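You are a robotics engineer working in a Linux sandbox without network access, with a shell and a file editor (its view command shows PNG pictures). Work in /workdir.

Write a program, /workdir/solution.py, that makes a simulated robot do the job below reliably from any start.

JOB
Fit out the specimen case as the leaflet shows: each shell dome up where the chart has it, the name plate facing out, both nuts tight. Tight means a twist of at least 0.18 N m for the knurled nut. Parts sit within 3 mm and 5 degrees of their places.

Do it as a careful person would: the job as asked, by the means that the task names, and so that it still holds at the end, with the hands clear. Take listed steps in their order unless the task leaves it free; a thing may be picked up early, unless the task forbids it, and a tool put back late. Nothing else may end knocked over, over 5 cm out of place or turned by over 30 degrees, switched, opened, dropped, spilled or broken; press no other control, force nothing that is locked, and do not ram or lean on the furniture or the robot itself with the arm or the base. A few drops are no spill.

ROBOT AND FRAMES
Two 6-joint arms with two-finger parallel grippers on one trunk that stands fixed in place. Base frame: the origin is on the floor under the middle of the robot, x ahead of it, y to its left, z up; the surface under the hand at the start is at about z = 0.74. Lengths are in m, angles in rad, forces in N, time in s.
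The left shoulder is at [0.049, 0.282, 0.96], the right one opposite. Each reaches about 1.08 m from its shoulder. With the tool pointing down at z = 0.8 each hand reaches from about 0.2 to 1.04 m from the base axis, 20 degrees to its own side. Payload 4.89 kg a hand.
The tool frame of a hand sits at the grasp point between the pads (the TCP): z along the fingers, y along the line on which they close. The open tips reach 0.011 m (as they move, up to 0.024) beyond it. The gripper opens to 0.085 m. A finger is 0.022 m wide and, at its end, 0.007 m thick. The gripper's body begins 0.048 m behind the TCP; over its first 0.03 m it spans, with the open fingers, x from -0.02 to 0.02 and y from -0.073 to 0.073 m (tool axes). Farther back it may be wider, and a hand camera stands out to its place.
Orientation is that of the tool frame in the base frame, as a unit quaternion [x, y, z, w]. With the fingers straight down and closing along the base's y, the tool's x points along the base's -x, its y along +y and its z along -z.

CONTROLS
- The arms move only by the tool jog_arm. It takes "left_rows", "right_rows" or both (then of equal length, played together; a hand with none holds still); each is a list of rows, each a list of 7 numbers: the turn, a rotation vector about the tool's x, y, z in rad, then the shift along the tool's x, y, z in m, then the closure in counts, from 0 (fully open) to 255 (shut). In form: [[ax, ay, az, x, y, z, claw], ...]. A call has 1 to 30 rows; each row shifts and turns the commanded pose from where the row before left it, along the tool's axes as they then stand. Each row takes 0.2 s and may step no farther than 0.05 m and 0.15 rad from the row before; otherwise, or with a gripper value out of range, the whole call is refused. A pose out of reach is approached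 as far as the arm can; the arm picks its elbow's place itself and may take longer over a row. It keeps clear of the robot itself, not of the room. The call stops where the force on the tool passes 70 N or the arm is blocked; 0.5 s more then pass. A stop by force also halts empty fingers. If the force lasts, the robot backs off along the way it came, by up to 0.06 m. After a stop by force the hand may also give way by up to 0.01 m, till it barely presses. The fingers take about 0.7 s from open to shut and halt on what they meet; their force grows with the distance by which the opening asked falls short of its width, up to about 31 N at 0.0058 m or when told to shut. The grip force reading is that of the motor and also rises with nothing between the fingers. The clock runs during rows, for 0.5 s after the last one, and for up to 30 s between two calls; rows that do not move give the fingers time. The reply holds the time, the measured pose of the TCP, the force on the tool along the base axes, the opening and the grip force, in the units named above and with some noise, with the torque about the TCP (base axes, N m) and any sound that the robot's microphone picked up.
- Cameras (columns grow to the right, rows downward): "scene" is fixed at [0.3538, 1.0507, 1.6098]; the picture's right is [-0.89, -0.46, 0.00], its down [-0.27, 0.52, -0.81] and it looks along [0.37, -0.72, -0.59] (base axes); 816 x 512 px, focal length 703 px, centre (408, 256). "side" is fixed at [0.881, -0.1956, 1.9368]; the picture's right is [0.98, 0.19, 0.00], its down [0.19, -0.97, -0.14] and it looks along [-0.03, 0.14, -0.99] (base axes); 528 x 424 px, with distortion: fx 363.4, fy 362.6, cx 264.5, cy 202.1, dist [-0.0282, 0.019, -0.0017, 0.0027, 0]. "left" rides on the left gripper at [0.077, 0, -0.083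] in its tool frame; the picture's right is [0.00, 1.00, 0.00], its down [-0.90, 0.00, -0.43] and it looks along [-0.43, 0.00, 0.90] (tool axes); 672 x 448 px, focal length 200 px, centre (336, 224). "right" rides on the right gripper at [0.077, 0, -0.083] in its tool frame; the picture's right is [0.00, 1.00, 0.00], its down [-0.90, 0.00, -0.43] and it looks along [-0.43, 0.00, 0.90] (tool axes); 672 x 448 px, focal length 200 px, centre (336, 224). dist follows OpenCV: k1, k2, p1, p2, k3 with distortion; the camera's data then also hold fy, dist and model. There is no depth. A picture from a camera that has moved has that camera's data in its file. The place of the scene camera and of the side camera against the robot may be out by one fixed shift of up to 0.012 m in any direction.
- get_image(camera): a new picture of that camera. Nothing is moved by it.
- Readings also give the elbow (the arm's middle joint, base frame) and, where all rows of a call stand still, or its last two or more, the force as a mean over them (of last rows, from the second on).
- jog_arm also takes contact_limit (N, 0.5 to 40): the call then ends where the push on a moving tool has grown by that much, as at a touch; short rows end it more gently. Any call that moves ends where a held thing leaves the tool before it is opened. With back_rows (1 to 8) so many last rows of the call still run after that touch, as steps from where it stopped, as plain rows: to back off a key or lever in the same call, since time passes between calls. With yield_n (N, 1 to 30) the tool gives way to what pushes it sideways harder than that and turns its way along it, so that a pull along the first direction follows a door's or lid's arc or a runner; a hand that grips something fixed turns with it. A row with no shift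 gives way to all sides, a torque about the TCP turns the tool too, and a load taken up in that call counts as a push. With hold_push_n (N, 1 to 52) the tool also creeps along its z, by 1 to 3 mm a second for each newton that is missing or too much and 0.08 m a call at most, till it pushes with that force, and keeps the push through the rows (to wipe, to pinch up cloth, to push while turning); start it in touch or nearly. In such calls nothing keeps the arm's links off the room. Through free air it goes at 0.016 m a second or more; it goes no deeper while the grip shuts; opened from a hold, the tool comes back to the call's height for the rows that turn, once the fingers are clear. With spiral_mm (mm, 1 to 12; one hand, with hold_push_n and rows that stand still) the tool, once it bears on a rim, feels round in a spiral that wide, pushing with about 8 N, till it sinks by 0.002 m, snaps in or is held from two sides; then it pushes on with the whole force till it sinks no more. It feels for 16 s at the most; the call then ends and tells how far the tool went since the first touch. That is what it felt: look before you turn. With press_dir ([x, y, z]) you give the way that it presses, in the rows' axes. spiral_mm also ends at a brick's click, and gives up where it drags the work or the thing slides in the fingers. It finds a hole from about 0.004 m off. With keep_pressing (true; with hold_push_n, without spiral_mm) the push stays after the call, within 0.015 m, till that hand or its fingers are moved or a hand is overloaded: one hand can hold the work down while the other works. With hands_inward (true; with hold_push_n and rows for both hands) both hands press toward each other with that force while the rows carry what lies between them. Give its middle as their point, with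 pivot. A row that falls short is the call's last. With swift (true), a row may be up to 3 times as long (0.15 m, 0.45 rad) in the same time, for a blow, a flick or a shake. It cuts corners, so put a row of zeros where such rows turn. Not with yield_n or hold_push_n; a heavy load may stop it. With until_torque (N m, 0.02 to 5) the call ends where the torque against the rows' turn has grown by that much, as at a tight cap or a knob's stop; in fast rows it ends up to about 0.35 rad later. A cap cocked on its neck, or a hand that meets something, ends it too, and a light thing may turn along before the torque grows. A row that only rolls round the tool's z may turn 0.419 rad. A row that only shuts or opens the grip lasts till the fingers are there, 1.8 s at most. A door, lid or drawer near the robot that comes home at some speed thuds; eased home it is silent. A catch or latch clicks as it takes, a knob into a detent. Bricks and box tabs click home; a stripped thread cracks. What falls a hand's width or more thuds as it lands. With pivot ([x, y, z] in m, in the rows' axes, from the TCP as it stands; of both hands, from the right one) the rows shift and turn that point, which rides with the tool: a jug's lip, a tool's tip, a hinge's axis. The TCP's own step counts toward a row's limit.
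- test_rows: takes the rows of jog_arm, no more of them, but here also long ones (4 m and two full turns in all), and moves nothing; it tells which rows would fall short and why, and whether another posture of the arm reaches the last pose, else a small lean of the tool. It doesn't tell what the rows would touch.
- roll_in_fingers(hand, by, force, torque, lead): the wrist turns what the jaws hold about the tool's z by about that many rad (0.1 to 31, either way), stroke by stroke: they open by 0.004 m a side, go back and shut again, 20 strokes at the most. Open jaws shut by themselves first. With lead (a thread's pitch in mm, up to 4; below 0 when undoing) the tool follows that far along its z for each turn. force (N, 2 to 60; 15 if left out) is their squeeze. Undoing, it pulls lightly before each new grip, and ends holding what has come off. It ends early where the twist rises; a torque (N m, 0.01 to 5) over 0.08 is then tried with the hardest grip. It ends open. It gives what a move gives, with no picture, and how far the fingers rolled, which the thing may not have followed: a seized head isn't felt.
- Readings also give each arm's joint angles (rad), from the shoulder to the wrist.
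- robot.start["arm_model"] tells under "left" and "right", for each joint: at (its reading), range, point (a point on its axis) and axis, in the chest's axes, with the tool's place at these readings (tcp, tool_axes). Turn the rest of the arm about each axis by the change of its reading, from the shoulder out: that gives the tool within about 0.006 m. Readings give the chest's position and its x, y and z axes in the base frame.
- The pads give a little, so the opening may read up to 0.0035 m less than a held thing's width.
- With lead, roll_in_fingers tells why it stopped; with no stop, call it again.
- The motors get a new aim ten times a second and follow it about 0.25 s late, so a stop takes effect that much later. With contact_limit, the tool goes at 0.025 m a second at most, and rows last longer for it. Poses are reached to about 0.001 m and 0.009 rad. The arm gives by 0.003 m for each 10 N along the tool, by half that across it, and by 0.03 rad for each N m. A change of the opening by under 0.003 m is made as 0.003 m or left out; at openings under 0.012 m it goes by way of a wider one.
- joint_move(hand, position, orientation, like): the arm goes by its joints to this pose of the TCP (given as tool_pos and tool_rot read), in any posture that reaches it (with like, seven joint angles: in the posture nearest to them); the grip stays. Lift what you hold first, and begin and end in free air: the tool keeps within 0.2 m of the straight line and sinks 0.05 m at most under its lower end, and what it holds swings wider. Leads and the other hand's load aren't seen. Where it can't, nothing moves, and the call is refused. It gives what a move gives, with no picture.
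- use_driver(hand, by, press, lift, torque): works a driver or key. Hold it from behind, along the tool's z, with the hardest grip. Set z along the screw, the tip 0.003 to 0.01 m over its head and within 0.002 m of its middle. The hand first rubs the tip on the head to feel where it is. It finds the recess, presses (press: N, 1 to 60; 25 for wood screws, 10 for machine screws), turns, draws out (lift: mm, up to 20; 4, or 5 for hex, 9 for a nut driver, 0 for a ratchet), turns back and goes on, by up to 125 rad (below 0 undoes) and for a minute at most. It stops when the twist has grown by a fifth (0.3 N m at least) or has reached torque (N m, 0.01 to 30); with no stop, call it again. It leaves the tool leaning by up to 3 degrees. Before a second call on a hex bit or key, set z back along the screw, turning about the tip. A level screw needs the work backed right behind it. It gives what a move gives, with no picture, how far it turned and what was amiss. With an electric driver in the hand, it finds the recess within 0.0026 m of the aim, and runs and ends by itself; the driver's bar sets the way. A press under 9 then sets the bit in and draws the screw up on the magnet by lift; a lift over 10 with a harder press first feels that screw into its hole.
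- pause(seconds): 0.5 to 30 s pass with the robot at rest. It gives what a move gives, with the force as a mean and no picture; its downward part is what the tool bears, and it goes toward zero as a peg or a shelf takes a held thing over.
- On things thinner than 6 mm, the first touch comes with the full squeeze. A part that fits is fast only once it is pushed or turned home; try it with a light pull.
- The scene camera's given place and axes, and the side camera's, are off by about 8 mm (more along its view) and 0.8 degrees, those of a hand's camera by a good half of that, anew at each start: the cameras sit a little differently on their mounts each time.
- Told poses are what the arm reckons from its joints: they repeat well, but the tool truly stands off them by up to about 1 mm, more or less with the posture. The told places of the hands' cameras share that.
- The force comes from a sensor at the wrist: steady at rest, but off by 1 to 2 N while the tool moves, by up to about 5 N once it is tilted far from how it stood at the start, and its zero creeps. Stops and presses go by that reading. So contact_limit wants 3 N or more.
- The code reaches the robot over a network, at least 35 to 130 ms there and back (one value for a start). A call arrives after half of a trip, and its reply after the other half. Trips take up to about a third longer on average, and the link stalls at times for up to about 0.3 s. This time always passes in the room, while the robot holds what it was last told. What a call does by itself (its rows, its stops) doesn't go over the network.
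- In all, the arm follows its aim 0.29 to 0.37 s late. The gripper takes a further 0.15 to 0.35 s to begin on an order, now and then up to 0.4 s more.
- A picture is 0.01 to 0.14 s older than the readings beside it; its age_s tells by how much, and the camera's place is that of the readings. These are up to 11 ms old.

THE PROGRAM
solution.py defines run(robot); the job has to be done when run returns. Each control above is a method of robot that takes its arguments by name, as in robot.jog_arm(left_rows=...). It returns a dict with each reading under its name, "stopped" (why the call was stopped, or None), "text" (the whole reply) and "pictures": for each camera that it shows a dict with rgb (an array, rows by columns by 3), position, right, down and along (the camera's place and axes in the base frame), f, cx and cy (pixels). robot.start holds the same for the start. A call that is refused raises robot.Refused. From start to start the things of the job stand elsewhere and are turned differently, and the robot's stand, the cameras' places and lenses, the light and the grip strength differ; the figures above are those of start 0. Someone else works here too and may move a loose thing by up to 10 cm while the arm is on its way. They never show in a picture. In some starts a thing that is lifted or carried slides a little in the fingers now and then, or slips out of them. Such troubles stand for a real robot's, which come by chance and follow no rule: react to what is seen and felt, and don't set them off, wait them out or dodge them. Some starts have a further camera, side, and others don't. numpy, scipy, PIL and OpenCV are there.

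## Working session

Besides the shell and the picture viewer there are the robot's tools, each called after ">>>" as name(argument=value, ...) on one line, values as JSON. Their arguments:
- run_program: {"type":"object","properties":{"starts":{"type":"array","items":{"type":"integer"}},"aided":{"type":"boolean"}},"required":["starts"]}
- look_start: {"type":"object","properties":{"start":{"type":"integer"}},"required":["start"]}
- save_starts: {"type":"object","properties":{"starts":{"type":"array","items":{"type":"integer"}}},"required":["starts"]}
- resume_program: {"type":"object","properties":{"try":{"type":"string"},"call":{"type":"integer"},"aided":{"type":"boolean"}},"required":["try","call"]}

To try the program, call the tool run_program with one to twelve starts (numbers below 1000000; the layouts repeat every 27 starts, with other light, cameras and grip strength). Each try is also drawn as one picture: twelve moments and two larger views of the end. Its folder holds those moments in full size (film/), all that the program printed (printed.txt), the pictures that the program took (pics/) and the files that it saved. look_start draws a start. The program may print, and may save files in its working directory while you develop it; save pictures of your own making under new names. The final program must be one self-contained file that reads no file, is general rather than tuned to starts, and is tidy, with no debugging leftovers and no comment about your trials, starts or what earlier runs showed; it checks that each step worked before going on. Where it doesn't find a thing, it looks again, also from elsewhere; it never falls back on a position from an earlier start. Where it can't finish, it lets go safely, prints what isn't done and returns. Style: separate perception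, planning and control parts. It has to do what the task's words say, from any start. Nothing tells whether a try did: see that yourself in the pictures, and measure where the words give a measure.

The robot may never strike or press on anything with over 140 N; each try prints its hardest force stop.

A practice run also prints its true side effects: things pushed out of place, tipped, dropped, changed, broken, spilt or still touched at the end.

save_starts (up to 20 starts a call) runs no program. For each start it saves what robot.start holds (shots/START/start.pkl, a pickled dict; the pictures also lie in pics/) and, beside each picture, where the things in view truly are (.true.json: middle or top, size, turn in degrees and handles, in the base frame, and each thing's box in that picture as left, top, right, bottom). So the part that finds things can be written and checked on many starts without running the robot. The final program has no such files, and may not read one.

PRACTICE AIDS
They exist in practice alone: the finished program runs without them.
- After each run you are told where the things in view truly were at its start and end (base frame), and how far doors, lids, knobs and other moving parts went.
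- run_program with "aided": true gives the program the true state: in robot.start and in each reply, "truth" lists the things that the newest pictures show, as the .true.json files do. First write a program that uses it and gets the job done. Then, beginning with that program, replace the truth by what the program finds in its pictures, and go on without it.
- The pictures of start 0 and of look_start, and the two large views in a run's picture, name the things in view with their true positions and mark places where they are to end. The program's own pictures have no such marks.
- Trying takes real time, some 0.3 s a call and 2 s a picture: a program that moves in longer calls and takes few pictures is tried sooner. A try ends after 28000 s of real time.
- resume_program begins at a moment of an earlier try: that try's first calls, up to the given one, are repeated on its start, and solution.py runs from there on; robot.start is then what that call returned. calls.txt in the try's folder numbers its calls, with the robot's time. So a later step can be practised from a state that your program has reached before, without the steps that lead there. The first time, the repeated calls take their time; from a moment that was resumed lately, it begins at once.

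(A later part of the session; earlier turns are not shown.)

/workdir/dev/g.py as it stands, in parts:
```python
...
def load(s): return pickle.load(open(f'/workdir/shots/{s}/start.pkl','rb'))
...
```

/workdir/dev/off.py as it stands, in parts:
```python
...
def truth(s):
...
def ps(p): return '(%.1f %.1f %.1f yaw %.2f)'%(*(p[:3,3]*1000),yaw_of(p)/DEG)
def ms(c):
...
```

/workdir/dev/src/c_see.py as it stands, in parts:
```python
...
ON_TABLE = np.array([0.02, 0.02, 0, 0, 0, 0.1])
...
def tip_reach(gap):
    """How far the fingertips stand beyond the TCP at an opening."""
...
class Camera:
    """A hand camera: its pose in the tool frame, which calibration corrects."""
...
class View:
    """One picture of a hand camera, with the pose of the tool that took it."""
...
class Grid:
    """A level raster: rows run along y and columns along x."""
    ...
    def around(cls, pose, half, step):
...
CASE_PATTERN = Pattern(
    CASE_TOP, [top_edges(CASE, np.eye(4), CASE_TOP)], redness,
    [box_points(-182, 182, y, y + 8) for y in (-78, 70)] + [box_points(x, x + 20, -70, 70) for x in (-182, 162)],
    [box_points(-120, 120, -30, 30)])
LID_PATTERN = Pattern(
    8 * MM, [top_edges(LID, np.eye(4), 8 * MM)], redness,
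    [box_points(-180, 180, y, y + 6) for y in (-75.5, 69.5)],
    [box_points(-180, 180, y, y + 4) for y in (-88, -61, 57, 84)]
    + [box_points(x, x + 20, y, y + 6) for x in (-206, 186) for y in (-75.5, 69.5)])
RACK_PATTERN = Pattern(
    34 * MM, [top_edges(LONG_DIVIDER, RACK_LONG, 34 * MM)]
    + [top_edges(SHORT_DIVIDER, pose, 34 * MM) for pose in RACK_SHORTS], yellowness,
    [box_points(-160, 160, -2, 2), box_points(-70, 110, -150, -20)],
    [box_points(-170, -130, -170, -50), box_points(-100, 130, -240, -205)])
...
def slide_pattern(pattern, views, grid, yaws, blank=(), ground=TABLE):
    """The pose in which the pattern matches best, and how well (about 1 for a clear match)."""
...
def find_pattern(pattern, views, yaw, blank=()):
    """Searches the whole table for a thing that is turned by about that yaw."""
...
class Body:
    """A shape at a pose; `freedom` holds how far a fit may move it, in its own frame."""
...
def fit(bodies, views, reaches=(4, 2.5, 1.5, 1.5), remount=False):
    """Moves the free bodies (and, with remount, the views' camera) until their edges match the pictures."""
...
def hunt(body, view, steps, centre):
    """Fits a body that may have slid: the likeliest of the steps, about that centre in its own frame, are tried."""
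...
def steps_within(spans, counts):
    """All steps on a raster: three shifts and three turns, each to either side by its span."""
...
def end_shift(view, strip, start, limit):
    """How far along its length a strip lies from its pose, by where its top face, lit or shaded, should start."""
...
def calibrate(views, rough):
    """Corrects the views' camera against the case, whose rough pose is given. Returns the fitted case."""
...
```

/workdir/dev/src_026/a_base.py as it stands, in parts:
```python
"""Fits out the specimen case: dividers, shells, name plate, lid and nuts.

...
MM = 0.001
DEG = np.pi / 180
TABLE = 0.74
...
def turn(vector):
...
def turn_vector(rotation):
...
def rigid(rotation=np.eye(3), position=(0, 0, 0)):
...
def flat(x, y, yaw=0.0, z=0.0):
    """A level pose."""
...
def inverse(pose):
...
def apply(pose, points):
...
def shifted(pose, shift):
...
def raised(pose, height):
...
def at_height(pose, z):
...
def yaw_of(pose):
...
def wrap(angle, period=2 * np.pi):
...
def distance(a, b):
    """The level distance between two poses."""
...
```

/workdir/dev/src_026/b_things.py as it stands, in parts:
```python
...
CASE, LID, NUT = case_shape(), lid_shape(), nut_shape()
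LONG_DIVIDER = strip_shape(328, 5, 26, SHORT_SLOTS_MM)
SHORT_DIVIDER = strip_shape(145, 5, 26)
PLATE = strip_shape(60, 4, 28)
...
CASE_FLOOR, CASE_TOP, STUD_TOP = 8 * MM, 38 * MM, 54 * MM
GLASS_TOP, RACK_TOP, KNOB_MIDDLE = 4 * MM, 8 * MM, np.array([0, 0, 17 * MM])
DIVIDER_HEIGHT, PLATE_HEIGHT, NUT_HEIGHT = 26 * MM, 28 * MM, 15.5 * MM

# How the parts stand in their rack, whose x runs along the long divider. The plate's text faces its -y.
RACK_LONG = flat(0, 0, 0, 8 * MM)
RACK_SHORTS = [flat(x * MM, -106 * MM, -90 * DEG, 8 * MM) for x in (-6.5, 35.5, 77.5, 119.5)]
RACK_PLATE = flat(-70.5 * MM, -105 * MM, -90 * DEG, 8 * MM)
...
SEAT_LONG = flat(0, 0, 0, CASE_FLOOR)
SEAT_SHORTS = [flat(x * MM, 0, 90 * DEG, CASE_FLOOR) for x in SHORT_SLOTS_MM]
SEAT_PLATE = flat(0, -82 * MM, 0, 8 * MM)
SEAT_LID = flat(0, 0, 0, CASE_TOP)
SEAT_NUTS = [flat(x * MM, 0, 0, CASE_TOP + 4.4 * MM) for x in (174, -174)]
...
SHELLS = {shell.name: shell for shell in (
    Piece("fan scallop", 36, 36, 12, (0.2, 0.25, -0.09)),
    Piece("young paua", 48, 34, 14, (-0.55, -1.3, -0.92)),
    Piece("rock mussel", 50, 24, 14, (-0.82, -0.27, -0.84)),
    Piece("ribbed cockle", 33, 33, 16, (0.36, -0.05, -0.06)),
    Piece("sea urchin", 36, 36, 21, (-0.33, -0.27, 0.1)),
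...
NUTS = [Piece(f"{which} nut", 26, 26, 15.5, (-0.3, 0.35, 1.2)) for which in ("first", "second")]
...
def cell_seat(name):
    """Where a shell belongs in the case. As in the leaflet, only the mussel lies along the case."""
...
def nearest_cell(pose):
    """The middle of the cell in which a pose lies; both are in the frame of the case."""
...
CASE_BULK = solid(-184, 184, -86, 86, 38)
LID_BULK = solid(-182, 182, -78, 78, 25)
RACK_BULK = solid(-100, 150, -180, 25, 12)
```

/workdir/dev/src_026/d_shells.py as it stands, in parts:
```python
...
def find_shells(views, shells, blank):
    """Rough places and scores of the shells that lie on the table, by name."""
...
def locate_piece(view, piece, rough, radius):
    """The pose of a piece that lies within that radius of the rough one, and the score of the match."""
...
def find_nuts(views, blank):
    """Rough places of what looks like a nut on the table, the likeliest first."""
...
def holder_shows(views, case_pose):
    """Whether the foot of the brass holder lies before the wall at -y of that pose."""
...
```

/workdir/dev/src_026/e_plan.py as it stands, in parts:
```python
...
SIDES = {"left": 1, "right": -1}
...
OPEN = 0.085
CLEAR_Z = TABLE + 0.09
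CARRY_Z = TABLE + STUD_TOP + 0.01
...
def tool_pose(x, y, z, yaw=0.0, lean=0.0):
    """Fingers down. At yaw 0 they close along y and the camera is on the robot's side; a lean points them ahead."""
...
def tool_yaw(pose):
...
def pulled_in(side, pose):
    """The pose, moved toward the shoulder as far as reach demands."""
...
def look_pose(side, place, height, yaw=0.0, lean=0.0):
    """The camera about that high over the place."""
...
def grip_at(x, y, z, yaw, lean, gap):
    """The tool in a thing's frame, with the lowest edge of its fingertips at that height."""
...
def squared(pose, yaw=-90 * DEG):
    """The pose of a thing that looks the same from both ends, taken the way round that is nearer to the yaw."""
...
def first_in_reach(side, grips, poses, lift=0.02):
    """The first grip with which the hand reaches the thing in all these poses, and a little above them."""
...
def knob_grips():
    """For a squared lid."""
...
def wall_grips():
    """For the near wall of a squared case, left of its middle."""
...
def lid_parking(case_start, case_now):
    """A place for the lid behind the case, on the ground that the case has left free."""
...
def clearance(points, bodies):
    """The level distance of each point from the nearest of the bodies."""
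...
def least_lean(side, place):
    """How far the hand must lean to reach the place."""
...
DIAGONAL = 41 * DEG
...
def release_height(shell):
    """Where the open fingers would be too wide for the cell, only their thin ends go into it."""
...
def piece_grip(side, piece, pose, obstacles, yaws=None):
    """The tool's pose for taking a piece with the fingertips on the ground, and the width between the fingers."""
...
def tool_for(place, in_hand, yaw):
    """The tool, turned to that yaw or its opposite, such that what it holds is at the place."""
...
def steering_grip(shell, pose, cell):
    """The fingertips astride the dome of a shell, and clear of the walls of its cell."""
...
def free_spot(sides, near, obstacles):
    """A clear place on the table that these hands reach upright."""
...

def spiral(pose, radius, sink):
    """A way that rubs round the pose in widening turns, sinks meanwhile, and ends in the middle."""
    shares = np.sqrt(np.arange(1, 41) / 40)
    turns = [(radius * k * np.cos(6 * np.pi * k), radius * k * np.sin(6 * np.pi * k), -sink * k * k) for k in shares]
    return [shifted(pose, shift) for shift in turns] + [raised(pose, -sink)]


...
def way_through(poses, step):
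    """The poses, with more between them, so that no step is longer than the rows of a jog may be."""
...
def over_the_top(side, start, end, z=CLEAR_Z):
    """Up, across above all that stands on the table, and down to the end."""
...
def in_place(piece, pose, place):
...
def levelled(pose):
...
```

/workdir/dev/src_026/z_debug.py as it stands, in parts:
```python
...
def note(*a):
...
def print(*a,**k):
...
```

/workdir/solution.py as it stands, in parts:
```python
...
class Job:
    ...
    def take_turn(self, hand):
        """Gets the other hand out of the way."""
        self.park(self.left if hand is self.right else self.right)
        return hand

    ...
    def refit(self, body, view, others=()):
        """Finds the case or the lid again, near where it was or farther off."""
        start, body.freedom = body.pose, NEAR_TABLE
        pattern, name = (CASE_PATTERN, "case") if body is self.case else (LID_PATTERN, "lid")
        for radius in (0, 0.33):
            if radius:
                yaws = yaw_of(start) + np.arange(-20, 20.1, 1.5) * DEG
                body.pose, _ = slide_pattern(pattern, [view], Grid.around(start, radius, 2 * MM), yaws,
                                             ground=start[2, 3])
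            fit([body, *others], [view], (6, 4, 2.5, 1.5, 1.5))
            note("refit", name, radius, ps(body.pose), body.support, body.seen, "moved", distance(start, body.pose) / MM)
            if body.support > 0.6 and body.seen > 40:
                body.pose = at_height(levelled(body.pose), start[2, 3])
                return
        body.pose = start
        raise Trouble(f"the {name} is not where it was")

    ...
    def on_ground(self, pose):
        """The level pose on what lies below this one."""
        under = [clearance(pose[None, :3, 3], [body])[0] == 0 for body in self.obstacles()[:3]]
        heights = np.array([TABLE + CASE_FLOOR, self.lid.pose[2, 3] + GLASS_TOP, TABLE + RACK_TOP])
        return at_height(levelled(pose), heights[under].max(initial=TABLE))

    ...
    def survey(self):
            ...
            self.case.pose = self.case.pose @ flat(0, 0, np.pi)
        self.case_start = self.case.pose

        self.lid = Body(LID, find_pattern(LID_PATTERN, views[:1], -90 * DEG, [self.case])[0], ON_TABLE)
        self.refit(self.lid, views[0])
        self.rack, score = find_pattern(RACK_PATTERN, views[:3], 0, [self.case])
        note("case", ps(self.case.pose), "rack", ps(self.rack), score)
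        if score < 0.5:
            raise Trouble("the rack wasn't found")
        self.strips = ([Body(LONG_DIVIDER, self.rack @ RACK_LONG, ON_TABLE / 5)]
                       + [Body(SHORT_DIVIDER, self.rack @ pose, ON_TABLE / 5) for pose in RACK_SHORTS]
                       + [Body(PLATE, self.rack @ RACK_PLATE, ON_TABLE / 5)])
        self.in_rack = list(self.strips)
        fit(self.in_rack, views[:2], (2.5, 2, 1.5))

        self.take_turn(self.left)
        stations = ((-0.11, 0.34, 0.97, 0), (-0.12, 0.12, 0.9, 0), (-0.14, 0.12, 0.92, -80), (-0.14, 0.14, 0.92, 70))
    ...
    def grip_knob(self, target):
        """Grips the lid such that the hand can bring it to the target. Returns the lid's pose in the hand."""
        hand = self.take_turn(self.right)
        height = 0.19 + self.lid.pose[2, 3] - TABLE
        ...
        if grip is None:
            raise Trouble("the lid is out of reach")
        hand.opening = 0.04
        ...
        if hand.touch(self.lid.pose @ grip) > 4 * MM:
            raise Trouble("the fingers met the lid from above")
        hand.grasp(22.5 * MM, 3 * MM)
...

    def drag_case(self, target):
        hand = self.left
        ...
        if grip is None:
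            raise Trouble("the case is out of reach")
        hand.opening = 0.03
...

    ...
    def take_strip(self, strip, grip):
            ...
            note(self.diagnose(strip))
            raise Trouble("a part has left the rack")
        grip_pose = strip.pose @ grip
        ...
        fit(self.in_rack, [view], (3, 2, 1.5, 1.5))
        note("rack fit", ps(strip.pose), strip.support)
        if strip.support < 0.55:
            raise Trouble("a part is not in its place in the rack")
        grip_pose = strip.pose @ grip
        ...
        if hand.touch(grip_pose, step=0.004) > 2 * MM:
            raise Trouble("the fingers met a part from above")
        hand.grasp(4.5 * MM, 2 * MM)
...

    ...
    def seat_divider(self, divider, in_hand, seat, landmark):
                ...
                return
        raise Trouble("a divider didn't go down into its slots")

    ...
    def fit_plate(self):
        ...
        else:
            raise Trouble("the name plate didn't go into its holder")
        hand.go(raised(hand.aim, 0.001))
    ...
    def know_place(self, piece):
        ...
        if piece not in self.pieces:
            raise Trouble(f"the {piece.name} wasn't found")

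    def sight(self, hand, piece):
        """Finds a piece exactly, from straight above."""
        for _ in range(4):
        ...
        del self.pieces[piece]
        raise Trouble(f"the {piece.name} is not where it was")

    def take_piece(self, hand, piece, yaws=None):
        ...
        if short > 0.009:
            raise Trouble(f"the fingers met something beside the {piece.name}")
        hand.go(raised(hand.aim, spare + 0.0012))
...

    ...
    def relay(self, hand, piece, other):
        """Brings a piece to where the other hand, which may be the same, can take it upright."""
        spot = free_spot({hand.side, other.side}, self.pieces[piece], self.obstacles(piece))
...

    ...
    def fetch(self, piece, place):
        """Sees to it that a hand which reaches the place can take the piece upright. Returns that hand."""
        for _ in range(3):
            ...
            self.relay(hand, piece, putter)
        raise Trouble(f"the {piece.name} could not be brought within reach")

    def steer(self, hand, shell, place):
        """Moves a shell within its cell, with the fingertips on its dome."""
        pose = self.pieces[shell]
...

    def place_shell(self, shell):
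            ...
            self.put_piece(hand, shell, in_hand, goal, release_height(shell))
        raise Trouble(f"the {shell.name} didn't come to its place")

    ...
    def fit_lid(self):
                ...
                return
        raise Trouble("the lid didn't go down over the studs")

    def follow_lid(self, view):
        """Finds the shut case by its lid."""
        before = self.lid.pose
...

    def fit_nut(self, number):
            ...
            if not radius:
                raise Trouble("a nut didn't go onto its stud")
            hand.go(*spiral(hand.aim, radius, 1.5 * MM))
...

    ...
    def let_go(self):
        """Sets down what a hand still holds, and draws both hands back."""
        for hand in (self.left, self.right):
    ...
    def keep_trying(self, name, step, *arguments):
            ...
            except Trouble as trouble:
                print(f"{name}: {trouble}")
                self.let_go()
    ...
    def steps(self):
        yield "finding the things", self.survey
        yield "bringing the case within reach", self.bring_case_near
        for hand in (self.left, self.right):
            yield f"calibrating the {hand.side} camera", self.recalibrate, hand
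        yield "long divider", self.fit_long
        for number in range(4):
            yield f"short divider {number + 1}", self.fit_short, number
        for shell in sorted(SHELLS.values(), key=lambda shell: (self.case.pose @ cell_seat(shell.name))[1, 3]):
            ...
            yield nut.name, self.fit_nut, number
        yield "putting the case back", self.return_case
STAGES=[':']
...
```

```bash
cd /workdir/dev; cat > src/f_ctl.py <<'E'
# ======================================================================================
# Control
# ======================================================================================


class Trouble(Exception):
    """A step didn't work."""


class Hand:
    """One arm with its gripper and camera.

    Jogs are relative, so the commanded pose is tracked in `aim`. The body that the fingers hold is the `load`;
    its pose follows the hand until it is let go or lost.
    """

    DEAD_BAND = np.array([0.0007] * 3 + [0.006] * 3)

    def __init__(self, robot, side):
        self.robot, self.side, self.camera = robot, side, Camera()
        self.load = self.in_hand = None
        self._read(robot.start)
        self.aim, self.opening = self.pose, self.gap

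    def _read(self, reply):
        rotation = Rotation.from_quat(reply[f"{self.side}_tool_rot"]).as_matrix()
        self.pose = rigid(rotation, reply[f"{self.side}_tool_pos"])
        self.gap, self.squeeze = reply[f"{self.side}_finger_gap"], reply[f"{self.side}_finger_force"]
        self.joints = reply[f"{self.side}_joint angles"]
        if self.load:
            self.load.pose = self.pose @ self.in_hand
            if not self.pinching or "left the tool" in (reply["stopped"] or ""):
                self.load = None

    def _call(self, control, **arguments):
        """Returns why the call was stopped, or None."""
        try:
            reply = control(**arguments)
        except self.robot.Refused as refusal:
            raise Trouble(f"the robot refused: {refusal}") from refusal
        self._read(reply)
        return reply["stopped"]

    def offset_from(self, pose):
        """The measured pose less the given one: three shifts and three turns, in the base's axes."""
        return np.r_[self.pose[:3, 3] - pose[:3, 3], turn_vector(self.pose[:3, :3] @ pose[:3, :3].T)]

    def _jog(self, way, **options):
        """Plays a way that begins at the aim. Returns why it was stopped, or None."""
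        claw = int(np.clip(round((0.0853 - self.opening) / 0.000333), 0, 255))
        steps = [inverse(start) @ end for start, end in zip(way, way[1:])]
        rows = [[*map(float, turn_vector(step[:3, :3])), *map(float, step[:3, 3]), claw] for step in steps]
        stopped = self._call(self.robot.jog_arm, **{f"{self.side}_rows": rows}, **options)
        aim = way[-1]
        if stopped:
            passed = way_through(way, 0.0005)
            aim = min(passed, key=lambda pose: np.linalg.norm(self.offset_from(pose) * (1, 1, 1, 0.1, 0.1, 0.1)))
        offset = self.offset_from(aim)
        offset -= np.clip(offset, -self.DEAD_BAND, self.DEAD_BAND)
        self.aim = rigid(turn(offset[3:]) @ aim[:3, :3], aim[:3, 3] + offset[:3])
        return stopped

    def move(self, *poses, step=0.04, **options):
        """Goes through the poses in straight lines. Returns why it was stopped, or None."""
        way = way_through([self.aim, *poses], step)[1:]
        for first in range(0, len(way), 28):
            stopped = self._jog([self.aim] + way[first:first + 28], **options)
            if stopped:
                return stopped
        return None

    def go(self, *poses, step=0.04):
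        """A move through free air, which nothing should stop."""
        stopped = self.move(*poses, step=step)
        if stopped:
            raise Trouble(f"the {self.side} hand was {stopped}")

    def rise(self, height, step=0.04):
        self.go(raised(self.aim, height), step=step)

    def travel(self, pose, z=CLEAR_Z, step=0.04):
        self.go(*over_the_top(self.side, self.aim, pose, z), step=step)

    def tool_at(self, place):
        """The pose of the tool that brings its load to that place."""
        return place @ inverse(self.in_hand)

    def carry(self, pose):
        """Travels with the underside of the load above all that stands on the table."""
        self.check_hold()
        self.travel(pose, CARRY_Z + pose[2, 3] - (pose @ self.in_hand)[2, 3], 0.02)
        self.check_hold()

    def touch(self, pose, limit=4.0, step=0.0025):
        """Feels its way toward the pose. Returns how far short of it the hand ended."""
        stopped = self.move(pose, step=step, contact_limit=limit)
        return float(np.linalg.norm(self.offset_from(pose)[:3])) if stopped else 0.0

    def set_opening(self, opening):
        self.opening = opening
        if self._jog([self.aim, self.aim]):
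            self._jog([self.aim, self.aim])

    @property
    def pinching(self):
        return self.opening == 0 and self.gap > 1.5 * MM

    def grasp(self, body, least, most):
        """Shuts the fingers on a body, whose width between them has to lie within these bounds."""
        self.set_opening(0)
        if not least < self.gap < most:
            self.set_opening(min(self.gap + 0.008, OPEN))
            raise Trouble(f"the {self.side} hand missed its grip")
        self.load, self.in_hand = body, inverse(self.pose) @ body.pose

    def check_hold(self):
        if not self.load:
            raise Trouble(f"the {self.side} hand lost what it held")

    def load_is_at(self, pose):
        """Corrects the grip by what was seen or felt."""
        self.check_hold()
        self.load.pose, self.in_hand = pose, inverse(self.pose) @ pose

    def screw(self, angle, lead, torque):
        """Turns what the jaws hold, stroke by stroke, and ends open. Returns whether the twist stopped it."""
        self.load = None
        stopped = self._call(self.robot.roll_in_fingers, hand=self.side, by=angle, lead=lead, torque=torque)
        self.aim, self.opening = self.pose, self.gap
        return any(word in (stopped or "") for word in ("torque", "too hard"))

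    def unwind(self):
        """Rolls the upright tool back to yaw 0, the way round that the wrist allows."""
        shares = np.linspace(0, 1, 15) * (self.joints[0] - self.joints[-1])
        self._jog([self.aim @ flat(0, 0, share) for share in shares])

    def look(self):
        picture = self.robot.get_image(camera=self.side)["pictures"][self.side]
        return View(picture, self.camera, self.pose[:3, 3], self.gap)


E
cat > src/g_job.py <<'E'
# ======================================================================================
# The job
# ======================================================================================

NEAR_TABLE = np.array([0.02, 0.02, 0.001, 0.003, 0.003, 0.1])
LID_IN_FINGERS = np.array([0.003, 0.003, 0.003, 0.03, 0.02, 0.03])
STRIP_IN_FINGERS = np.array([0, 0.001, 0, 0, 0, 0.01])
LID_SLIDES = steps_within((0, 6 * MM, 6 * MM, 6 * DEG, 0, 9 * DEG), (1, 7, 7, 9, 1, 37))


class Job:
    def __init__(self, robot):
        self.left, self.right = Hand(robot, "left"), Hand(robot, "right")
        self.case = self.case_start = self.work = self.lid = self.rack = None
        self.strips, self.in_rack, self.seated, self.pieces = [], [], [], {}

    # ---- Shared steps

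    def park(self, hand):
        pose = tool_pose(0.56, 0.5 * SIDES[hand.side], 0.98)
        if distance(hand.aim, pose) > 0.01:
            hand.opening = OPEN
            hand.travel(pose)

    def take_turn(self, hand):
        """Gets the other hand out of the way."""
        self.park(self.left if hand is self.right else self.right)
        return hand

    def look_from(self, hand, pose):
        hand.opening = OPEN
        hand.travel(pulled_in(hand.side, pose))
        return hand.look()

    def refit(self, body, view, others=()):
        """Finds the case or the lid again, near where it was or farther off."""
        start, body.freedom = body.pose, NEAR_TABLE
        pattern, name = (CASE_PATTERN, "case") if body is self.case else (LID_PATTERN, "lid")
        for radius in (0, 0.33):
            if radius:
                yaws = yaw_of(start) + np.arange(-20, 20.1, 1.5) * DEG
                body.pose, _ = slide_pattern(pattern, [view], Grid.around(start, radius, 2 * MM), yaws,
                                             ground=start[2, 3])
            fit([body, *others], [view], (6, 4, 2.5, 1.5, 1.5))
            note("refit", name, radius, ps(body.pose), body.support, body.seen, "moved", distance(start, body.pose) / MM)
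            if body.seen > 40 and body.support > (0.45 if distance(start, body.pose) < 3 * MM else 0.72):
                body.pose = at_height(levelled(body.pose), start[2, 3])
                return
        body.pose = start
        raise Trouble(f"the {name} is not where it was")

    def obstacles(self, but=None):
        return ([Body(CASE_BULK, self.case.pose), Body(LID_BULK, self.lid.pose), Body(RACK_BULK, self.rack)]
                + [body for piece, body in self.pieces.items() if piece is not but])

    def in_case(self, pose):
        return clearance(pose[None, :3, 3], self.obstacles()[:1])[0] == 0

    def on_ground(self, pose):
        """The level pose on what lies below this one."""
        under = [clearance(pose[None, :3, 3], [body])[0] == 0 for body in self.obstacles()[:3]]
        heights = np.array([TABLE + CASE_FLOOR, self.lid.pose[2, 3] + GLASS_TOP, TABLE + RACK_TOP])
        return at_height(levelled(pose), heights[under].max(initial=TABLE))

    # ---- Getting to know the table

    def find_case(self):
        for x, y in ((0.82, -0.08), (0.74, -0.2), (0.8, 0.06), (0.8, -0.35)):
            view = self.look_from(self.right, tool_pose(x, y, 0.98))
            pose, score = find_pattern(CASE_PATTERN, [view], -90 * DEG)
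            note("search", ps(pose), score)
            if score > 0.5:
                return pose, view
        raise Trouble("the case wasn't found")

    def calibrated(self, views, rough):
        case = calibrate(views, rough)
        note("camera", ms(views[0].camera), case.support, ps(case.pose))
        if case.support < 0.75:
            raise Trouble("a camera could not be calibrated")
        return case

    def survey(self):
        self.take_turn(self.right)
        rough, first = self.find_case()
        x, y = rough[:2, 3]
        stations = ((-0.11, -0.32, 0.97, 0), (-0.12, -0.05, 0.89, 0), (-0.13, -0.06, 0.92, -80), (-0.13, 0.02, 0.92, 80))
        views = [first] + [self.look_from(self.right, tool_pose(x + dx, y + dy, z, yaw * DEG))
                           for dx, dy, z, yaw in stations]
        self.case = self.calibrated(views, rough)
        if not holder_shows(views, self.case.pose):
            self.case.pose = self.case.pose @ flat(0, 0, np.pi)

        self.lid = Body(LID, find_pattern(LID_PATTERN, views[:1], -90 * DEG, [self.case])[0], ON_TABLE)
        self.refit(self.lid, views[0])
        self.case_start, self.work = self.case.pose, self.lid.pose
        self.rack, score = find_pattern(RACK_PATTERN, views[:3], 0, [self.case])
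        note("case", ps(self.case.pose), "rack", ps(self.rack), score)
        if score < 0.5:
            raise Trouble("the rack wasn't found")
        self.strips = ([Body(LONG_DIVIDER, self.rack @ RACK_LONG, ON_TABLE / 5)]
                       + [Body(SHORT_DIVIDER, self.rack @ pose, ON_TABLE / 5) for pose in RACK_SHORTS]
                       + [Body(PLATE, self.rack @ RACK_PLATE, ON_TABLE / 5)])
        self.in_rack = list(self.strips)
        fit(self.in_rack, views[:2], (2.5, 2, 1.5))

        self.take_turn(self.left)
        stations = ((-0.12, 0.12, 0.9, 0), (-0.14, 0.12, 0.92, -80), (-0.14, 0.14, 0.92, 70), (-0.11, 0.26, 0.96, 0))
        self.calibrated([self.look_from(self.left, tool_pose(x + dx, y + dy, z, yaw * DEG))
                         for dx, dy, z, yaw in stations], self.case.pose)

    # ---- The lid and the case change places, so that the hands can work upright on the case

    def grip_knob(self, target):
        """Grips the lid such that the hand can bring it to the target."""
        hand = self.take_turn(self.right)
        height = 0.19 + self.lid.pose[2, 3] - TABLE
        self.refit(self.lid, self.look_from(hand, look_pose("right", self.lid.pose, height)))
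        grip = first_in_reach("right", knob_grips(), [self.lid.pose, target], 0.05)
        if grip is None:
            raise Trouble("the lid is out of reach")
        hand.opening = 0.04
        hand.travel(raised(self.lid.pose @ grip, 0.025), CLEAR_Z + 0.02)
        if hand.touch(self.lid.pose @ grip) > 4 * MM:
            raise Trouble("the fingers met the lid from above")
        hand.grasp(self.lid, 19 * MM, 26 * MM)
        return hand

    def see_case_from_left(self):
        self.refit(self.case, self.look_from(self.left, look_pose("left", shifted(self.case.pose, (0, 0.1, 0)), 0.2)))

    def drag_case(self, target):
        hand, start = self.left, squared(self.case.pose)
        grip = first_in_reach("left", wall_grips(), [start, target], 0.03)
        if grip is None:
            raise Trouble("the case is out of reach")
        hand.opening = 0.03
        hand.travel(raised(start @ grip, 0.03))
        if hand.touch(start @ grip) < 3 * MM:
            hand.grasp(self.case, 7 * MM, 15 * MM)
            hand.move(target @ grip, step=0.01, contact_limit=12)
            hand.set_opening(0.03)
            self.case.pose = at_height(levelled(self.case.pose), TABLE)
        hand.rise(0.04)

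    def bring_case_near(self):
        hand = self.grip_knob(squared(self.case_start))
        aside = hand.tool_at(shifted(self.work, (0.02, -0.22, 0.066)))
        hand.carry(aside)
        for attempt in range(4):
            self.see_case_from_left()
            if distance(self.case.pose, self.work) < 0.015:
                break
            if attempt == 3:
                raise Trouble("the case could not be drawn near")
            self.drag_case(self.work)
        self.park(self.left)
        parking = lid_parking(self.case_start, self.case.pose)
        note("work", ps(self.work), "case", ps(self.case.pose), "parking", ps(parking))
        hand.carry(raised(hand.tool_at(parking), 0.008))
        hand.touch(raised(hand.tool_at(parking), -0.004), 3)
        hand.set_opening(0.04)
        hand.rise(0.03)
        self.lid.pose = parking

    def recalibrate(self, hand):
        """Sharpens the calibration with pictures from close by."""
        self.take_turn(hand)
        side = SIDES[hand.side]
        stations = ((0.08 * side, 0.2, 0), (0.04 * side, 0.16, -85 * side), (-0.06 * side, 0.17, 0), (0, 0.16, 85 * side))
        views = [self.look_from(hand, look_pose(hand.side, shifted(self.case.pose, (0, dy, 0)), height, yaw * DEG))
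                 for dy, height, yaw in stations]
        self.refit(self.case, views[0])
        self.case.pose = self.calibrated(views, self.case.pose).pose

    # ---- Dividers and name plate

    def grip_strip(self, hand, strip, grip):
        """Takes a standing strip by its faces."""
        hand.opening = 0.018
        hand.travel(raised(strip.pose @ grip, 0.022))
        if hand.touch(strip.pose @ grip, step=0.004) > 2 * MM:
            raise Trouble("the fingers met a part from above")
        hand.grasp(strip, 2.5 * MM, 6.5 * MM)

    def take_strip(self, strip, grip):
        hand = self.take_turn(self.right)
        if strip not in self.in_rack:
            note(self.diagnose(strip))
            raise Trouble("a part has left the rack")
        view = self.look_from(hand, look_pose("right", strip.pose @ flat(-0.03, 0), 0.175, tool_yaw(strip.pose @ grip)))
        fit(self.in_rack, [view], (3, 2, 1.5, 1.5))
        note("rack fit", ps(strip.pose), strip.support)
        if strip.support < 0.55:
            raise Trouble("a part is not in its place in the rack")
        self.grip_strip(hand, strip, grip)
        self.in_rack.remove(strip)
        hand.rise(0.015, 0.008)
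        return hand

    def line_up(self, hand, seat, tolerance, landmark=None):
        """Corrects the hand until a picture shows its load in line with the seat, a pose in the case."""
        for _ in range(4):
            hand.check_hold()
            part, view = hand.load, hand.look()
            part.pose = view.tool @ hand.in_hand
            if part is self.lid:
                hunt(part, view, LID_SLIDES, KNOB_MIDDLE)
            self.refit(self.case, view, [part, *self.seated])
            if landmark:
                part.pose = part.pose @ flat(end_shift(view, part, landmark, 12 * MM) or 0, 0)
            hand.in_hand, place = inverse(view.tool) @ part.pose, self.case.pose @ seat
            off = inverse(place) @ part.pose
            note("part", ps(off), part.support, part.seen, "grip", ps(inverse(hand.in_hand)), "tilt", turn_vector(off[:3, :3])[:2] / DEG)
            if abs(off[:2, 3]).max() < tolerance and abs(yaw_of(off)) < tolerance / 0.12:
                return
            hand.go(at_height(place, 0) @ inverse(at_height(levelled(part.pose), 0)) @ view.tool)

    def rest_on_walls(self, hand, force):
        """Presses the strip that the hand holds on the walls below, which sets it level in the fingers."""
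        if not hand.touch(raised(hand.aim, -0.022), force):
            raise Trouble("a part didn't come to rest on the walls")
        hand.load_is_at(at_height(levelled(hand.pose @ hand.in_hand), TABLE + CASE_TOP))

    def seat_divider(self, hand, seat, landmark):
        """Rubs a divider into its slots."""
        rim, beside = CASE_TOP - CASE_FLOOR, seat @ flat(0, 9 * MM)
        hand.carry(raised(hand.tool_at(self.case.pose @ beside), rim + 0.012))
        divider = hand.load
        divider.freedom = STRIP_IN_FINGERS
        self.line_up(hand, beside, 1.5 * MM, landmark)
        self.rest_on_walls(hand, 6)
        above = raised(hand.tool_at(self.case.pose @ seat), rim + 0.004)
        hand.go(raised(hand.aim, 0.004), above, step=0.005)
        self.line_up(hand, seat, 0.7 * MM, landmark)
        hand.rise(-0.0055, 0.003)
        for _ in range(3):
            hand.go(*spiral(hand.aim, 2.2 * MM, 3 * MM))
            hand.touch(at_height(hand.aim, above[2, 3] - rim - 0.008), 8, 0.004)
            hand.check_hold()
            note("left", (divider.pose[2, 3] - TABLE - CASE_FLOOR) / MM, "grip", ps(inverse(self.case.pose @ seat) @ hand.pose))
            if divider.pose[2, 3] < TABLE + CASE_FLOOR + 4 * MM:
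                hand.set_opening(0.016)
                hand.rise(0.04)
                self.seated.append(Body(divider.shape, self.case.pose @ seat))
                return
        raise Trouble("a divider didn't go down into its slots")

    def fit_long(self):
        seat = inverse(self.case.pose) @ squared(self.case.pose @ SEAT_LONG, 90 * DEG)
        self.seat_divider(self.take_strip(self.strips[0], grip_at(0, 0, 9 * MM, 0, 0, 5 * MM)), seat, -94 * MM)

    def fit_short(self, number):
        seat = sorted(SEAT_SHORTS, key=lambda seat: -(self.case.pose @ seat)[1, 3])[number]
        seat = inverse(self.case.pose) @ squared(self.case.pose @ seat, 0)
        hand = self.take_strip(self.strips[1 + number], grip_at(17 * MM, 0, 9 * MM, 0, 0, 5 * MM))
        self.seat_divider(hand, seat, -72.5 * MM)

    def insert_plate(self, hand):
        """One corner goes down the wall into the holder and on to its end; the other follows, and the plate drops."""
        on_wall = flat(0, -76 * MM, 0, CASE_TOP + 0.012)
        hand.carry(hand.tool_at(self.case.pose @ on_wall))
        self.refit(self.case, hand.look(), self.seated)
        hand.go(hand.tool_at(self.case.pose @ on_wall))
        self.rest_on_walls(hand, 8)

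        def corner_at(x, y, z, lean=6 * DEG):
            return hand.tool_at(self.case.pose @ plate_by_corner(x * MM, y * MM, z * MM, lean))

        hand.go(raised(hand.aim, 0.003), corner_at(24.5, -85, 41), corner_at(24.5, -85, 28), step=0.005)
        hand.go(corner_at(24.5, -80.2, 28), step=0.002)
        short = hand.touch(corner_at(24.5, -80.2, 21.5), 6, 0.0015)
        note("corner in", short / MM)
        if short > 1.5 * MM:
            hand.go(corner_at(24.5, -85, 28), corner_at(24.5, -85, 45), step=0.005)
            return False
        short = hand.touch(corner_at(36, -80.2, 21.5), 3, 0.001)
        end = 36.7 - short / MM
        note("end", end)
        hand.go(corner_at(end, -80.5, 21.5, 0), step=0.001)
        hand.touch(corner_at(end, -80.8, 14, 0), 4, 0.001)
        hand.check_hold()
        note("plate", ps(inverse(self.case.pose @ SEAT_PLATE) @ hand.load.pose))
        hand.rise(0.001)
        hand.set_opening(0.015)
        return True

    def fit_plate(self):
        plate = self.strips[5]
        hand = self.take_strip(plate, grip_at(0, 0, PLATE_HEIGHT - 7 * MM, 0, 0, 4 * MM))
        for _ in range(4):
            if not self.insert_plate(hand):
                continue
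            probe = self.case.pose @ SEAT_PLATE @ grip_at(0, 9 * MM, PLATE_HEIGHT, 0, 0, 0.015)
            hand.go(raised(hand.aim, 0.018), raised(probe, 0.022))
            proud = hand.touch(raised(probe, -0.004), 5) - 4 * MM
            hand.rise(0.03)
            note("proud", proud / MM)
            if proud < -3 * MM:
                raise Trouble("the name plate is not in its holder")
            if proud < 2.5 * MM:
                return
            plate.pose = raised(self.case.pose @ SEAT_PLATE, proud)
            self.grip_strip(hand, plate, grip_at(0, 0, max(31 * MM - proud, 21 * MM), 0, 0, 4 * MM))
        raise Trouble("the name plate didn't go into its holder")

    # ---- Shells and nuts

    def loose(self, pieces):
        return [piece for piece in pieces if piece not in self.pieces or not self.in_case(self.pieces[piece].pose)]

    def survey_shells(self):
        hand, y = self.take_turn(self.left), self.case.pose[1, 3]
        stations = ((0.88, 0.2, 0.92), (0.86, 0.45, 0.95), (0.74, 0.36, 0.92))
        views = [self.look_from(hand, tool_pose(x, y + dy, z)) for x, dy, z in stations]
        for name, (pose, score) in find_shells(views, self.loose(SHELLS.values()), self.obstacles()[:3]).items():
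            note("found", name, ps(pose), score)
            self.pieces[SHELLS[name]] = Body(SHELLS[name].bulk, pose)

    def survey_nuts(self):
        hand, y = self.take_turn(self.right), self.rack[1, 3]
        stations = ((0.74, -0.1, 0.93), (0.88, -0.28, 0.95), (0.74, -0.3, 0.93))
        views = [self.look_from(hand, tool_pose(x, y + dy, z)) for x, dy, z in stations]
        for nut, pose in zip(self.loose(NUTS), find_nuts(views, self.obstacles()[:3])):
            note("found", nut.name, ps(pose))
            self.pieces[nut] = Body(nut.bulk, pose)

    def place_of(self, piece):
        if piece not in self.pieces:
            self.survey_nuts() if piece in NUTS else self.survey_shells()
        if piece not in self.pieces:
            raise Trouble(f"the {piece.name} wasn't found")
        return self.on_ground(self.pieces[piece].pose)

    def sight(self, hand, piece):
        """Finds a piece exactly, from straight above."""
        for _ in range(4):
            rough = self.place_of(piece)
            lean = least_lean(hand.side, rough)
            view = self.look_from(hand, look_pose(hand.side, rough, 0.165 + 0.03 * (lean > 0), 0, lean))
            if self.in_case(rough) and piece not in NUTS:
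                self.refit(self.case, view, self.seated)
            least = 0.35 if self.in_case(rough) else 0.55
            for radius in (0.02, 0.11):
                pose, score = locate_piece(view, piece, rough, radius)
                note("sight", piece.name, radius, ps(pose), score, "in case", ps(inverse(self.case.pose) @ pose), self.true(piece, pose))
                if score > least:
                    break
            else:
                break
            self.pieces[piece].pose = self.on_ground(pose)
            if distance(pose, rough) < 0.012:
                return
        del self.pieces[piece]
        raise Trouble(f"the {piece.name} is not where it was")

    def take_piece(self, hand, piece, yaws=None):
        pose = self.pieces[piece].pose
        grip, width = piece_grip(hand.side, piece, pose, self.obstacles(piece), yaws)
        hand.opening = width + (0.004 if self.in_case(pose) else 0.012)
        spare = tip_reach(width) - tip_reach(hand.opening)
        hand.travel(raised(grip, 0.045 if self.in_case(pose) else 0.03))
        short = hand.touch(raised(grip, -spare - 0.004), 3)
        note("take", piece.name, "width", width / MM, "short", short / MM, "yaw", tool_yaw(grip) / DEG)
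        if short > 0.009:
            raise Trouble(f"the fingers met something beside the {piece.name}")
        hand.rise(spare + 0.0004)
        hand.grasp(self.pieces[piece], 12 * MM, OPEN)
        note("gap", hand.gap / MM)

    def put_down(self, hand, pose, height=0.0):
        """Lowers the load until it bears, or to that height, and lets go."""
        short = hand.touch(raised(pose, height or -0.004), 3)
        note("put", short / MM, hand.gap / MM)
        hand.set_opening(hand.gap + 0.0045)
        hand.rise(0.035, 0.01)

    def relay(self, hand, piece, other):
        """Brings a piece to where the other hand, which may be the same, can take it upright."""
        start = self.pieces[piece].pose
        spot = free_spot({hand.side, other.side}, start, self.obstacles(piece))
        self.take_piece(hand, piece)
        pose = shifted(hand.pose, spot[:3, 3] - start[:3, 3])
        hand.carry(raised(pose, 0.012))
        self.put_down(hand, pose)

    def hands_for(self, start, place):
        """The hand that takes a piece where it lies, and the hand that puts it in its place."""
        hands = (self.left, self.right)
        costs = {(taker, putter): least_lean(taker.side, start) + 9 * least_lean(putter.side, place)
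                 + 0.01 * (taker is not putter) + 0.001 * (taker.aim[2, 3] > 0.97) for taker in hands for putter in hands}
        return min(costs, key=costs.get)

    def fetch(self, piece, place):
        """Sees to it that a hand which reaches the place can take the piece upright. Returns that hand."""
        for _ in range(3):
            hand, putter = self.hands_for(self.place_of(piece), place)
            self.sight(self.take_turn(hand), piece)
            pose = self.pieces[piece].pose
            if self.in_case(pose) or hand is putter and not least_lean(hand.side, pose):
                return hand
            self.relay(hand, piece, putter)
        raise Trouble(f"the {piece.name} could not be brought within reach")

    def steer(self, hand, shell, place):
        """Moves a shell within its cell, with the fingertips on its dome."""
        pose = self.pieces[shell].pose
        cell = self.case.pose @ nearest_cell(inverse(self.case.pose) @ pose)
        grip, hand.opening = steering_grip(shell, pose, flat(*cell[:2, 3], yaw_of(self.case.pose), cell[2, 3]))
        hand.travel(raised(grip, 0.035))
        short = hand.touch(raised(grip, -0.005), 3)
        angle = wrap(yaw_of(inverse(pose) @ place), np.pi) * shell.oblong
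        note("steer", short / MM, angle / DEG, (place[:2, 3] - pose[:2, 3]) / MM)
        hand.go(flat(*place[:2, 3], angle) @ flat(*-pose[:2, 3]) @ hand.aim, step=0.003)
        hand.rise(0.035, 0.01)
        self.pieces[shell].pose = place

    def place_shell(self, shell):
        seat, steered = cell_seat(shell.name), 0
        for _ in range(8):
            hand = self.fetch(shell, self.case.pose @ seat)
            pose, place = self.pieces[shell].pose, self.case.pose @ seat
            diagonals = yaw_of(self.case.pose) + np.array([DIAGONAL, -DIAGONAL])
            yaws = None
            if self.in_case(pose):
                cell = self.case.pose @ nearest_cell(inverse(self.case.pose) @ pose)
                at_home = distance(cell, place) < MM
                if not at_home:
                    place = flat(*cell[:2, 3], diagonals[0], cell[2, 3])
                    yaws = np.array([yaw_of(pose)]) if shell.oblong else diagonals
                if not in_place(shell, pose, place) and steered < 3:
                    self.steer(hand, shell, place)
                    steered += 1
                    continue
                if at_home:
                    return
            self.take_piece(hand, shell, yaws)
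            place, steered = self.case.pose @ seat, 0
            yaw = (tool_yaw(hand.tool_at(place)) if shell.oblong
                   else min(diagonals, key=lambda diagonal: abs(wrap(diagonal, np.pi) - tool_yaw(hand.aim))))
            hand.carry(raised(tool_for(place, hand.in_hand, yaw), 0.04))
            self.refit(self.case, hand.look(), self.seated)
            goal = tool_for(self.case.pose @ seat, hand.in_hand, yaw + yaw_of(inverse(place) @ self.case.pose @ seat))
            hand.go(raised(goal, 0.04))
            self.put_down(hand, goal, release_height(shell))
        raise Trouble(f"the {shell.name} didn't come to its place")

    # ---- Lid and nuts

    def fit_lid(self):
        seat = inverse(self.case.pose) @ squared(self.case.pose @ SEAT_LID)
        hand = self.grip_knob(self.case.pose @ seat)
        hand.go(pulled_in("right", raised(hand.aim, 0.02)), step=0.01)
        self.lid.freedom = LID_IN_FINGERS
        for radius in (2.2 * MM, 3 * MM, 3 * MM):
            hand.carry(raised(hand.tool_at(self.case.pose @ seat), STUD_TOP - CASE_TOP + 0.006))
            self.line_up(hand, seat, 0.7 * MM)
            hand.touch(raised(hand.aim, TABLE + STUD_TOP - 0.0015 - self.lid.pose[2, 3]), 3, 0.001)
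            hand.go(*spiral(hand.aim, radius, 3 * MM))
            hand.touch(raised(hand.aim, -0.02), 8)
            hand.check_hold()
            note("lid", ps(inverse(self.case.pose @ seat) @ self.lid.pose))
            if self.lid.pose[2, 3] < TABLE + CASE_TOP + 2.5 * MM:
                hand.set_opening(0.04)
                hand.rise(0.03)
                self.lid.pose = self.case.pose @ seat
                return
        raise Trouble("the lid didn't go down over the studs")

    def follow_lid(self, view):
        """Finds the shut case by its lid."""
        before = self.lid.pose
        self.refit(self.lid, view)
        self.case.pose = self.lid.pose @ inverse(before) @ self.case.pose

    def nut_seat(self, nut):
        return sorted(SEAT_NUTS, key=lambda seat: -(self.case.pose @ seat)[1, 3])[NUTS.index(nut)]

    def start_nut(self, nut):
        """Sets a nut on its stud, and keeps hold of it."""
        seat = self.nut_seat(nut)
        hand = self.fetch(nut, self.case.pose @ seat)
        self.take_piece(hand, nut)
        above = at_height(seat, STUD_TOP + 0.006)
        hand.carry(tool_for(self.case.pose @ above, hand.in_hand, 0))
        self.follow_lid(hand.look())
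        hand.go(tool_for(self.case.pose @ above, hand.in_hand, 0))
        hand.touch(raised(hand.aim, -0.015), 3, 0.001)
        for radius in (2 * MM, 3.5 * MM, 5 * MM, None):
            hand.check_hold()
            note("nut", ps(inverse(self.case.pose @ seat) @ hand.load.pose))
            if hand.load.pose[2, 3] < TABLE + STUD_TOP - 3.5 * MM:
                return hand
            if radius:
                hand.go(*spiral(hand.aim, radius, 1.5 * MM))
                hand.touch(raised(hand.aim, -0.009), 3, 0.001)
        raise Trouble("a nut didn't go onto its stud")

    def fit_nut(self, nut):
        hand = self.start_nut(nut)
        torque = nut_torque(hand.squeeze)
        tight = any(hand.screw(31, 1.0, torque) for _ in range(5))
        hand.unwind()
        if torque < MOST_TORQUE:
            hand.set_opening(0)
            hand.move(hand.aim @ flat(0, 0, 0.3), step=0.005, until_torque=MOST_TORQUE)
            hand.set_opening(0.036)
        probe = self.case.pose @ self.nut_seat(nut) @ grip_at(0, 0, NUT_HEIGHT, -yaw_of(self.case.pose), 0, 0.015)
        hand.rise(0.025)
        hand.set_opening(0.015)
        proud = hand.touch(raised(probe, -0.004), 3) - 4 * MM
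        hand.rise(0.03)
        note("proud", proud / MM, tight)
        if not tight or not -3 * MM < proud < 2.5 * MM:
            raise Trouble("a nut is not tight on the lid")

    def return_case(self):
        target = squared(self.case_start @ SEAT_LID)
        hand = self.grip_knob(target)
        before = self.lid.pose
        hand.move(hand.tool_at(target), step=0.005, contact_limit=15)
        hand.set_opening(0.04)
        hand.rise(0.03)
        self.lid.pose = at_height(levelled(self.lid.pose), target[2, 3])
        self.case.pose = self.lid.pose @ inverse(before) @ self.case.pose

    # ---- The whole job

    def let_go(self):
        """Sets down what a hand still holds, and draws both hands back."""
        for hand in (self.left, self.right):
            if hand.opening == 0:
                hand.set_opening(0)
            if hand.pinching:
                hand.touch(raised(hand.aim, -0.08), 3)
                hand.set_opening(hand.gap + 0.006)
            hand.move(pulled_in(hand.side, at_height(hand.aim, max(CLEAR_Z, hand.aim[2, 3]))))

    def keep_trying(self, name, step, *arguments):
        for _ in range(4):
            try:
                step(*arguments)
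                note(self.checkpoint(name))
                return True
            except Trouble as trouble:
                print(f"{name}: {trouble}")
                self.let_go()
        return False

    def steps(self):
        yield "finding the things", self.survey
        yield "bringing the case within reach", self.bring_case_near
        for hand in (self.left, self.right):
            yield f"calibrating the {hand.side} camera", self.recalibrate, hand
        yield "long divider", self.fit_long
        for number in range(4):
            yield f"short divider {number + 1}", self.fit_short, number
        for shell in sorted(SHELLS.values(), key=lambda shell: (self.case.pose @ cell_seat(shell.name))[1, 3]):
            yield shell.name, self.place_shell, shell
        yield "name plate", self.fit_plate
        yield "lid", self.fit_lid
        for nut in NUTS:
            yield nut.name, self.fit_nut, nut
        yield "putting the case back", self.return_case
E
python3 - <<'E'
p='src/e_plan.py';s=open(p).read()
s=s.replace('''def spiral(pose''','''def plate_by_corner(x, y, z, lean):
    """The name plate in the frame of the case, by a lower corner that dips and that is tipped toward the wall."""
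    return rigid(turn((4 * DEG, 0, 0)) @ turn((0, lean, 0)), (x, y, z)) @ flat(-30 * MM, 0)


MOST_TORQUE = 0.28


def nut_torque(squeeze):
    """Well over the twist that counts as tight, but under that at which fingers of this strength slip."""
    return float(np.clip(0.0105 * squeeze, 0.2, MOST_TORQUE))


def spiral(pose''')
open(p,'w').write(s)
E
python3 - <<'E'
import sys;sys.path.insert(0,'/workdir/dev')
from off import *
P=plate_by_corner(.0245,-.0802,.0215,6*DEG)
print(np.round(apply(P,np.array([(30,0,0),(-30,0,0),(30,0,28),(0,0,21)])*MM)/MM,1))
print(json.dumps(truth(0)[:20])[:2500])
E
```

```text
[[ 24.5 -80.2  21.5]
 [-35.2 -80.6  27.8]
 [ 27.4 -82.1  49.3]
 [ -3.1 -81.9  45.5]]
[{"name": "specimen case", "centre": [0.901, -0.05, 0.767], "size": [0.368, 0.166, 0.054], "yaw": -90.0, "tilt": 0, "foot_top_z": [0.74, 0.794], "box": [138, 298, 296, 351]}, {"name": "long divider", "centre": [0.812, -0.284, 0.761], "size": [0.328, 0.005, 0.026], "yaw": -5.0, "tilt": 0, "foot_top_z": [0.748, 0.774], "box": [86, 243, 147, 344]}, {"name": "short divider", "centre": [0.922, -0.4, 0.761], "size": [0.145, 0.005, 0.026], "yaw": -95.0, "tilt": 0, "foot_top_z": [0.748, 0.774], "box": [63, 326, 128, 338]}, {"name": "short divider", "centre": [0.88, -0.396, 0.761], "size": [0.145, 0.005, 0.026], "yaw": -95.0, "tilt": 0, "foot_top_z": [0.748, 0.774], "box": [55, 315, 122, 328]}, {"name": "short divider", "centre": [0.838, -0.392, 0.761], "size": [0.145, 0.005, 0.026], "yaw": -95.0, "tilt": 0, "foot_top_z": [0.748, 0.774], "box": [47, 303, 117, 316]}, {"name": "short divider", "centre": [0.796, -0.388, 0.761], "size": [0.145, 0.005, 0.026], "yaw": -95.0, "tilt": 0, "foot_top_z": [0.748, 0.774], "box": [38, 291, 111, 304]}, {"name": "name plate", "centre": [0.733, -0.382, 0.762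], "size": [0.06, 0.004, 0.028], "yaw": -95.0, "tilt": 0, "foot_top_z": [0.748, 0.776], "box": [41, 273, 83, 283]}, {"name": "fan scallop", "centre": [0.645, 0.409, 0.746], "size": [0.036, 0.036, 0.012], "yaw": -157.0, "tilt": 0, "foot_top_z": [0.74, 0.752], "box": [397, 231, 414, 246]}, {"name": "young paua", "centre": [0.854, 0.272, 0.747], "size": [0.048, 0.034, 0.014], "yaw": -160.0, "tilt": 0, "foot_top_z": [0.74, 0.754], "box": [336, 300, 350, 315]}, {"name": "rock mussel", "centre": [0.808, 0.39, 0.747], "size": [0.05, 0.024, 0.014], "yaw": 52.0, "tilt": 0, "foot_top_z": [0.74, 0.753], "box": [381, 288, 396, 300]}, {"name": "ribbed cockle", "centre": [0.879, 0.18, 0.748], "size": [0.034, 0.032, 0.016], "yaw": 41.0, "tilt": 0, "foot_top_z": [0.74, 0.756], "box": [303, 308, 315, 320]}, {"name": "sea urchin", "centre": [0.781, 0.246, 0.75], "size": [0.036, 0.036, 0.021], "yaw": 57.0, "tilt": 0, "foot_top_z": [0.74, 0.761], "box": [326, 280, 340, 294]}, {"name": "spotted cowrie", "centre": [0.654, 0.238, 0.75], "size": [0.04, 0.027, 0.019], "yaw": 173.0, "tilt": 0, "foot_top_z": [0.74, 0.759], "box": [323, 234, 335, 252]}, {"name": "turban snail", "centre": [0.712, 0.423, 0.752], "size": [0.032, 0.031, 0.024], "yaw": 104.0, "tilt": 0, "foot_top_z": [0.74, 0.764], "box": [400, 257, 414, 271]}, {"name": "violet snail", "centre": [0.688, 0.299, 0.75], "size": [0.033, 0.03, 0.021
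```

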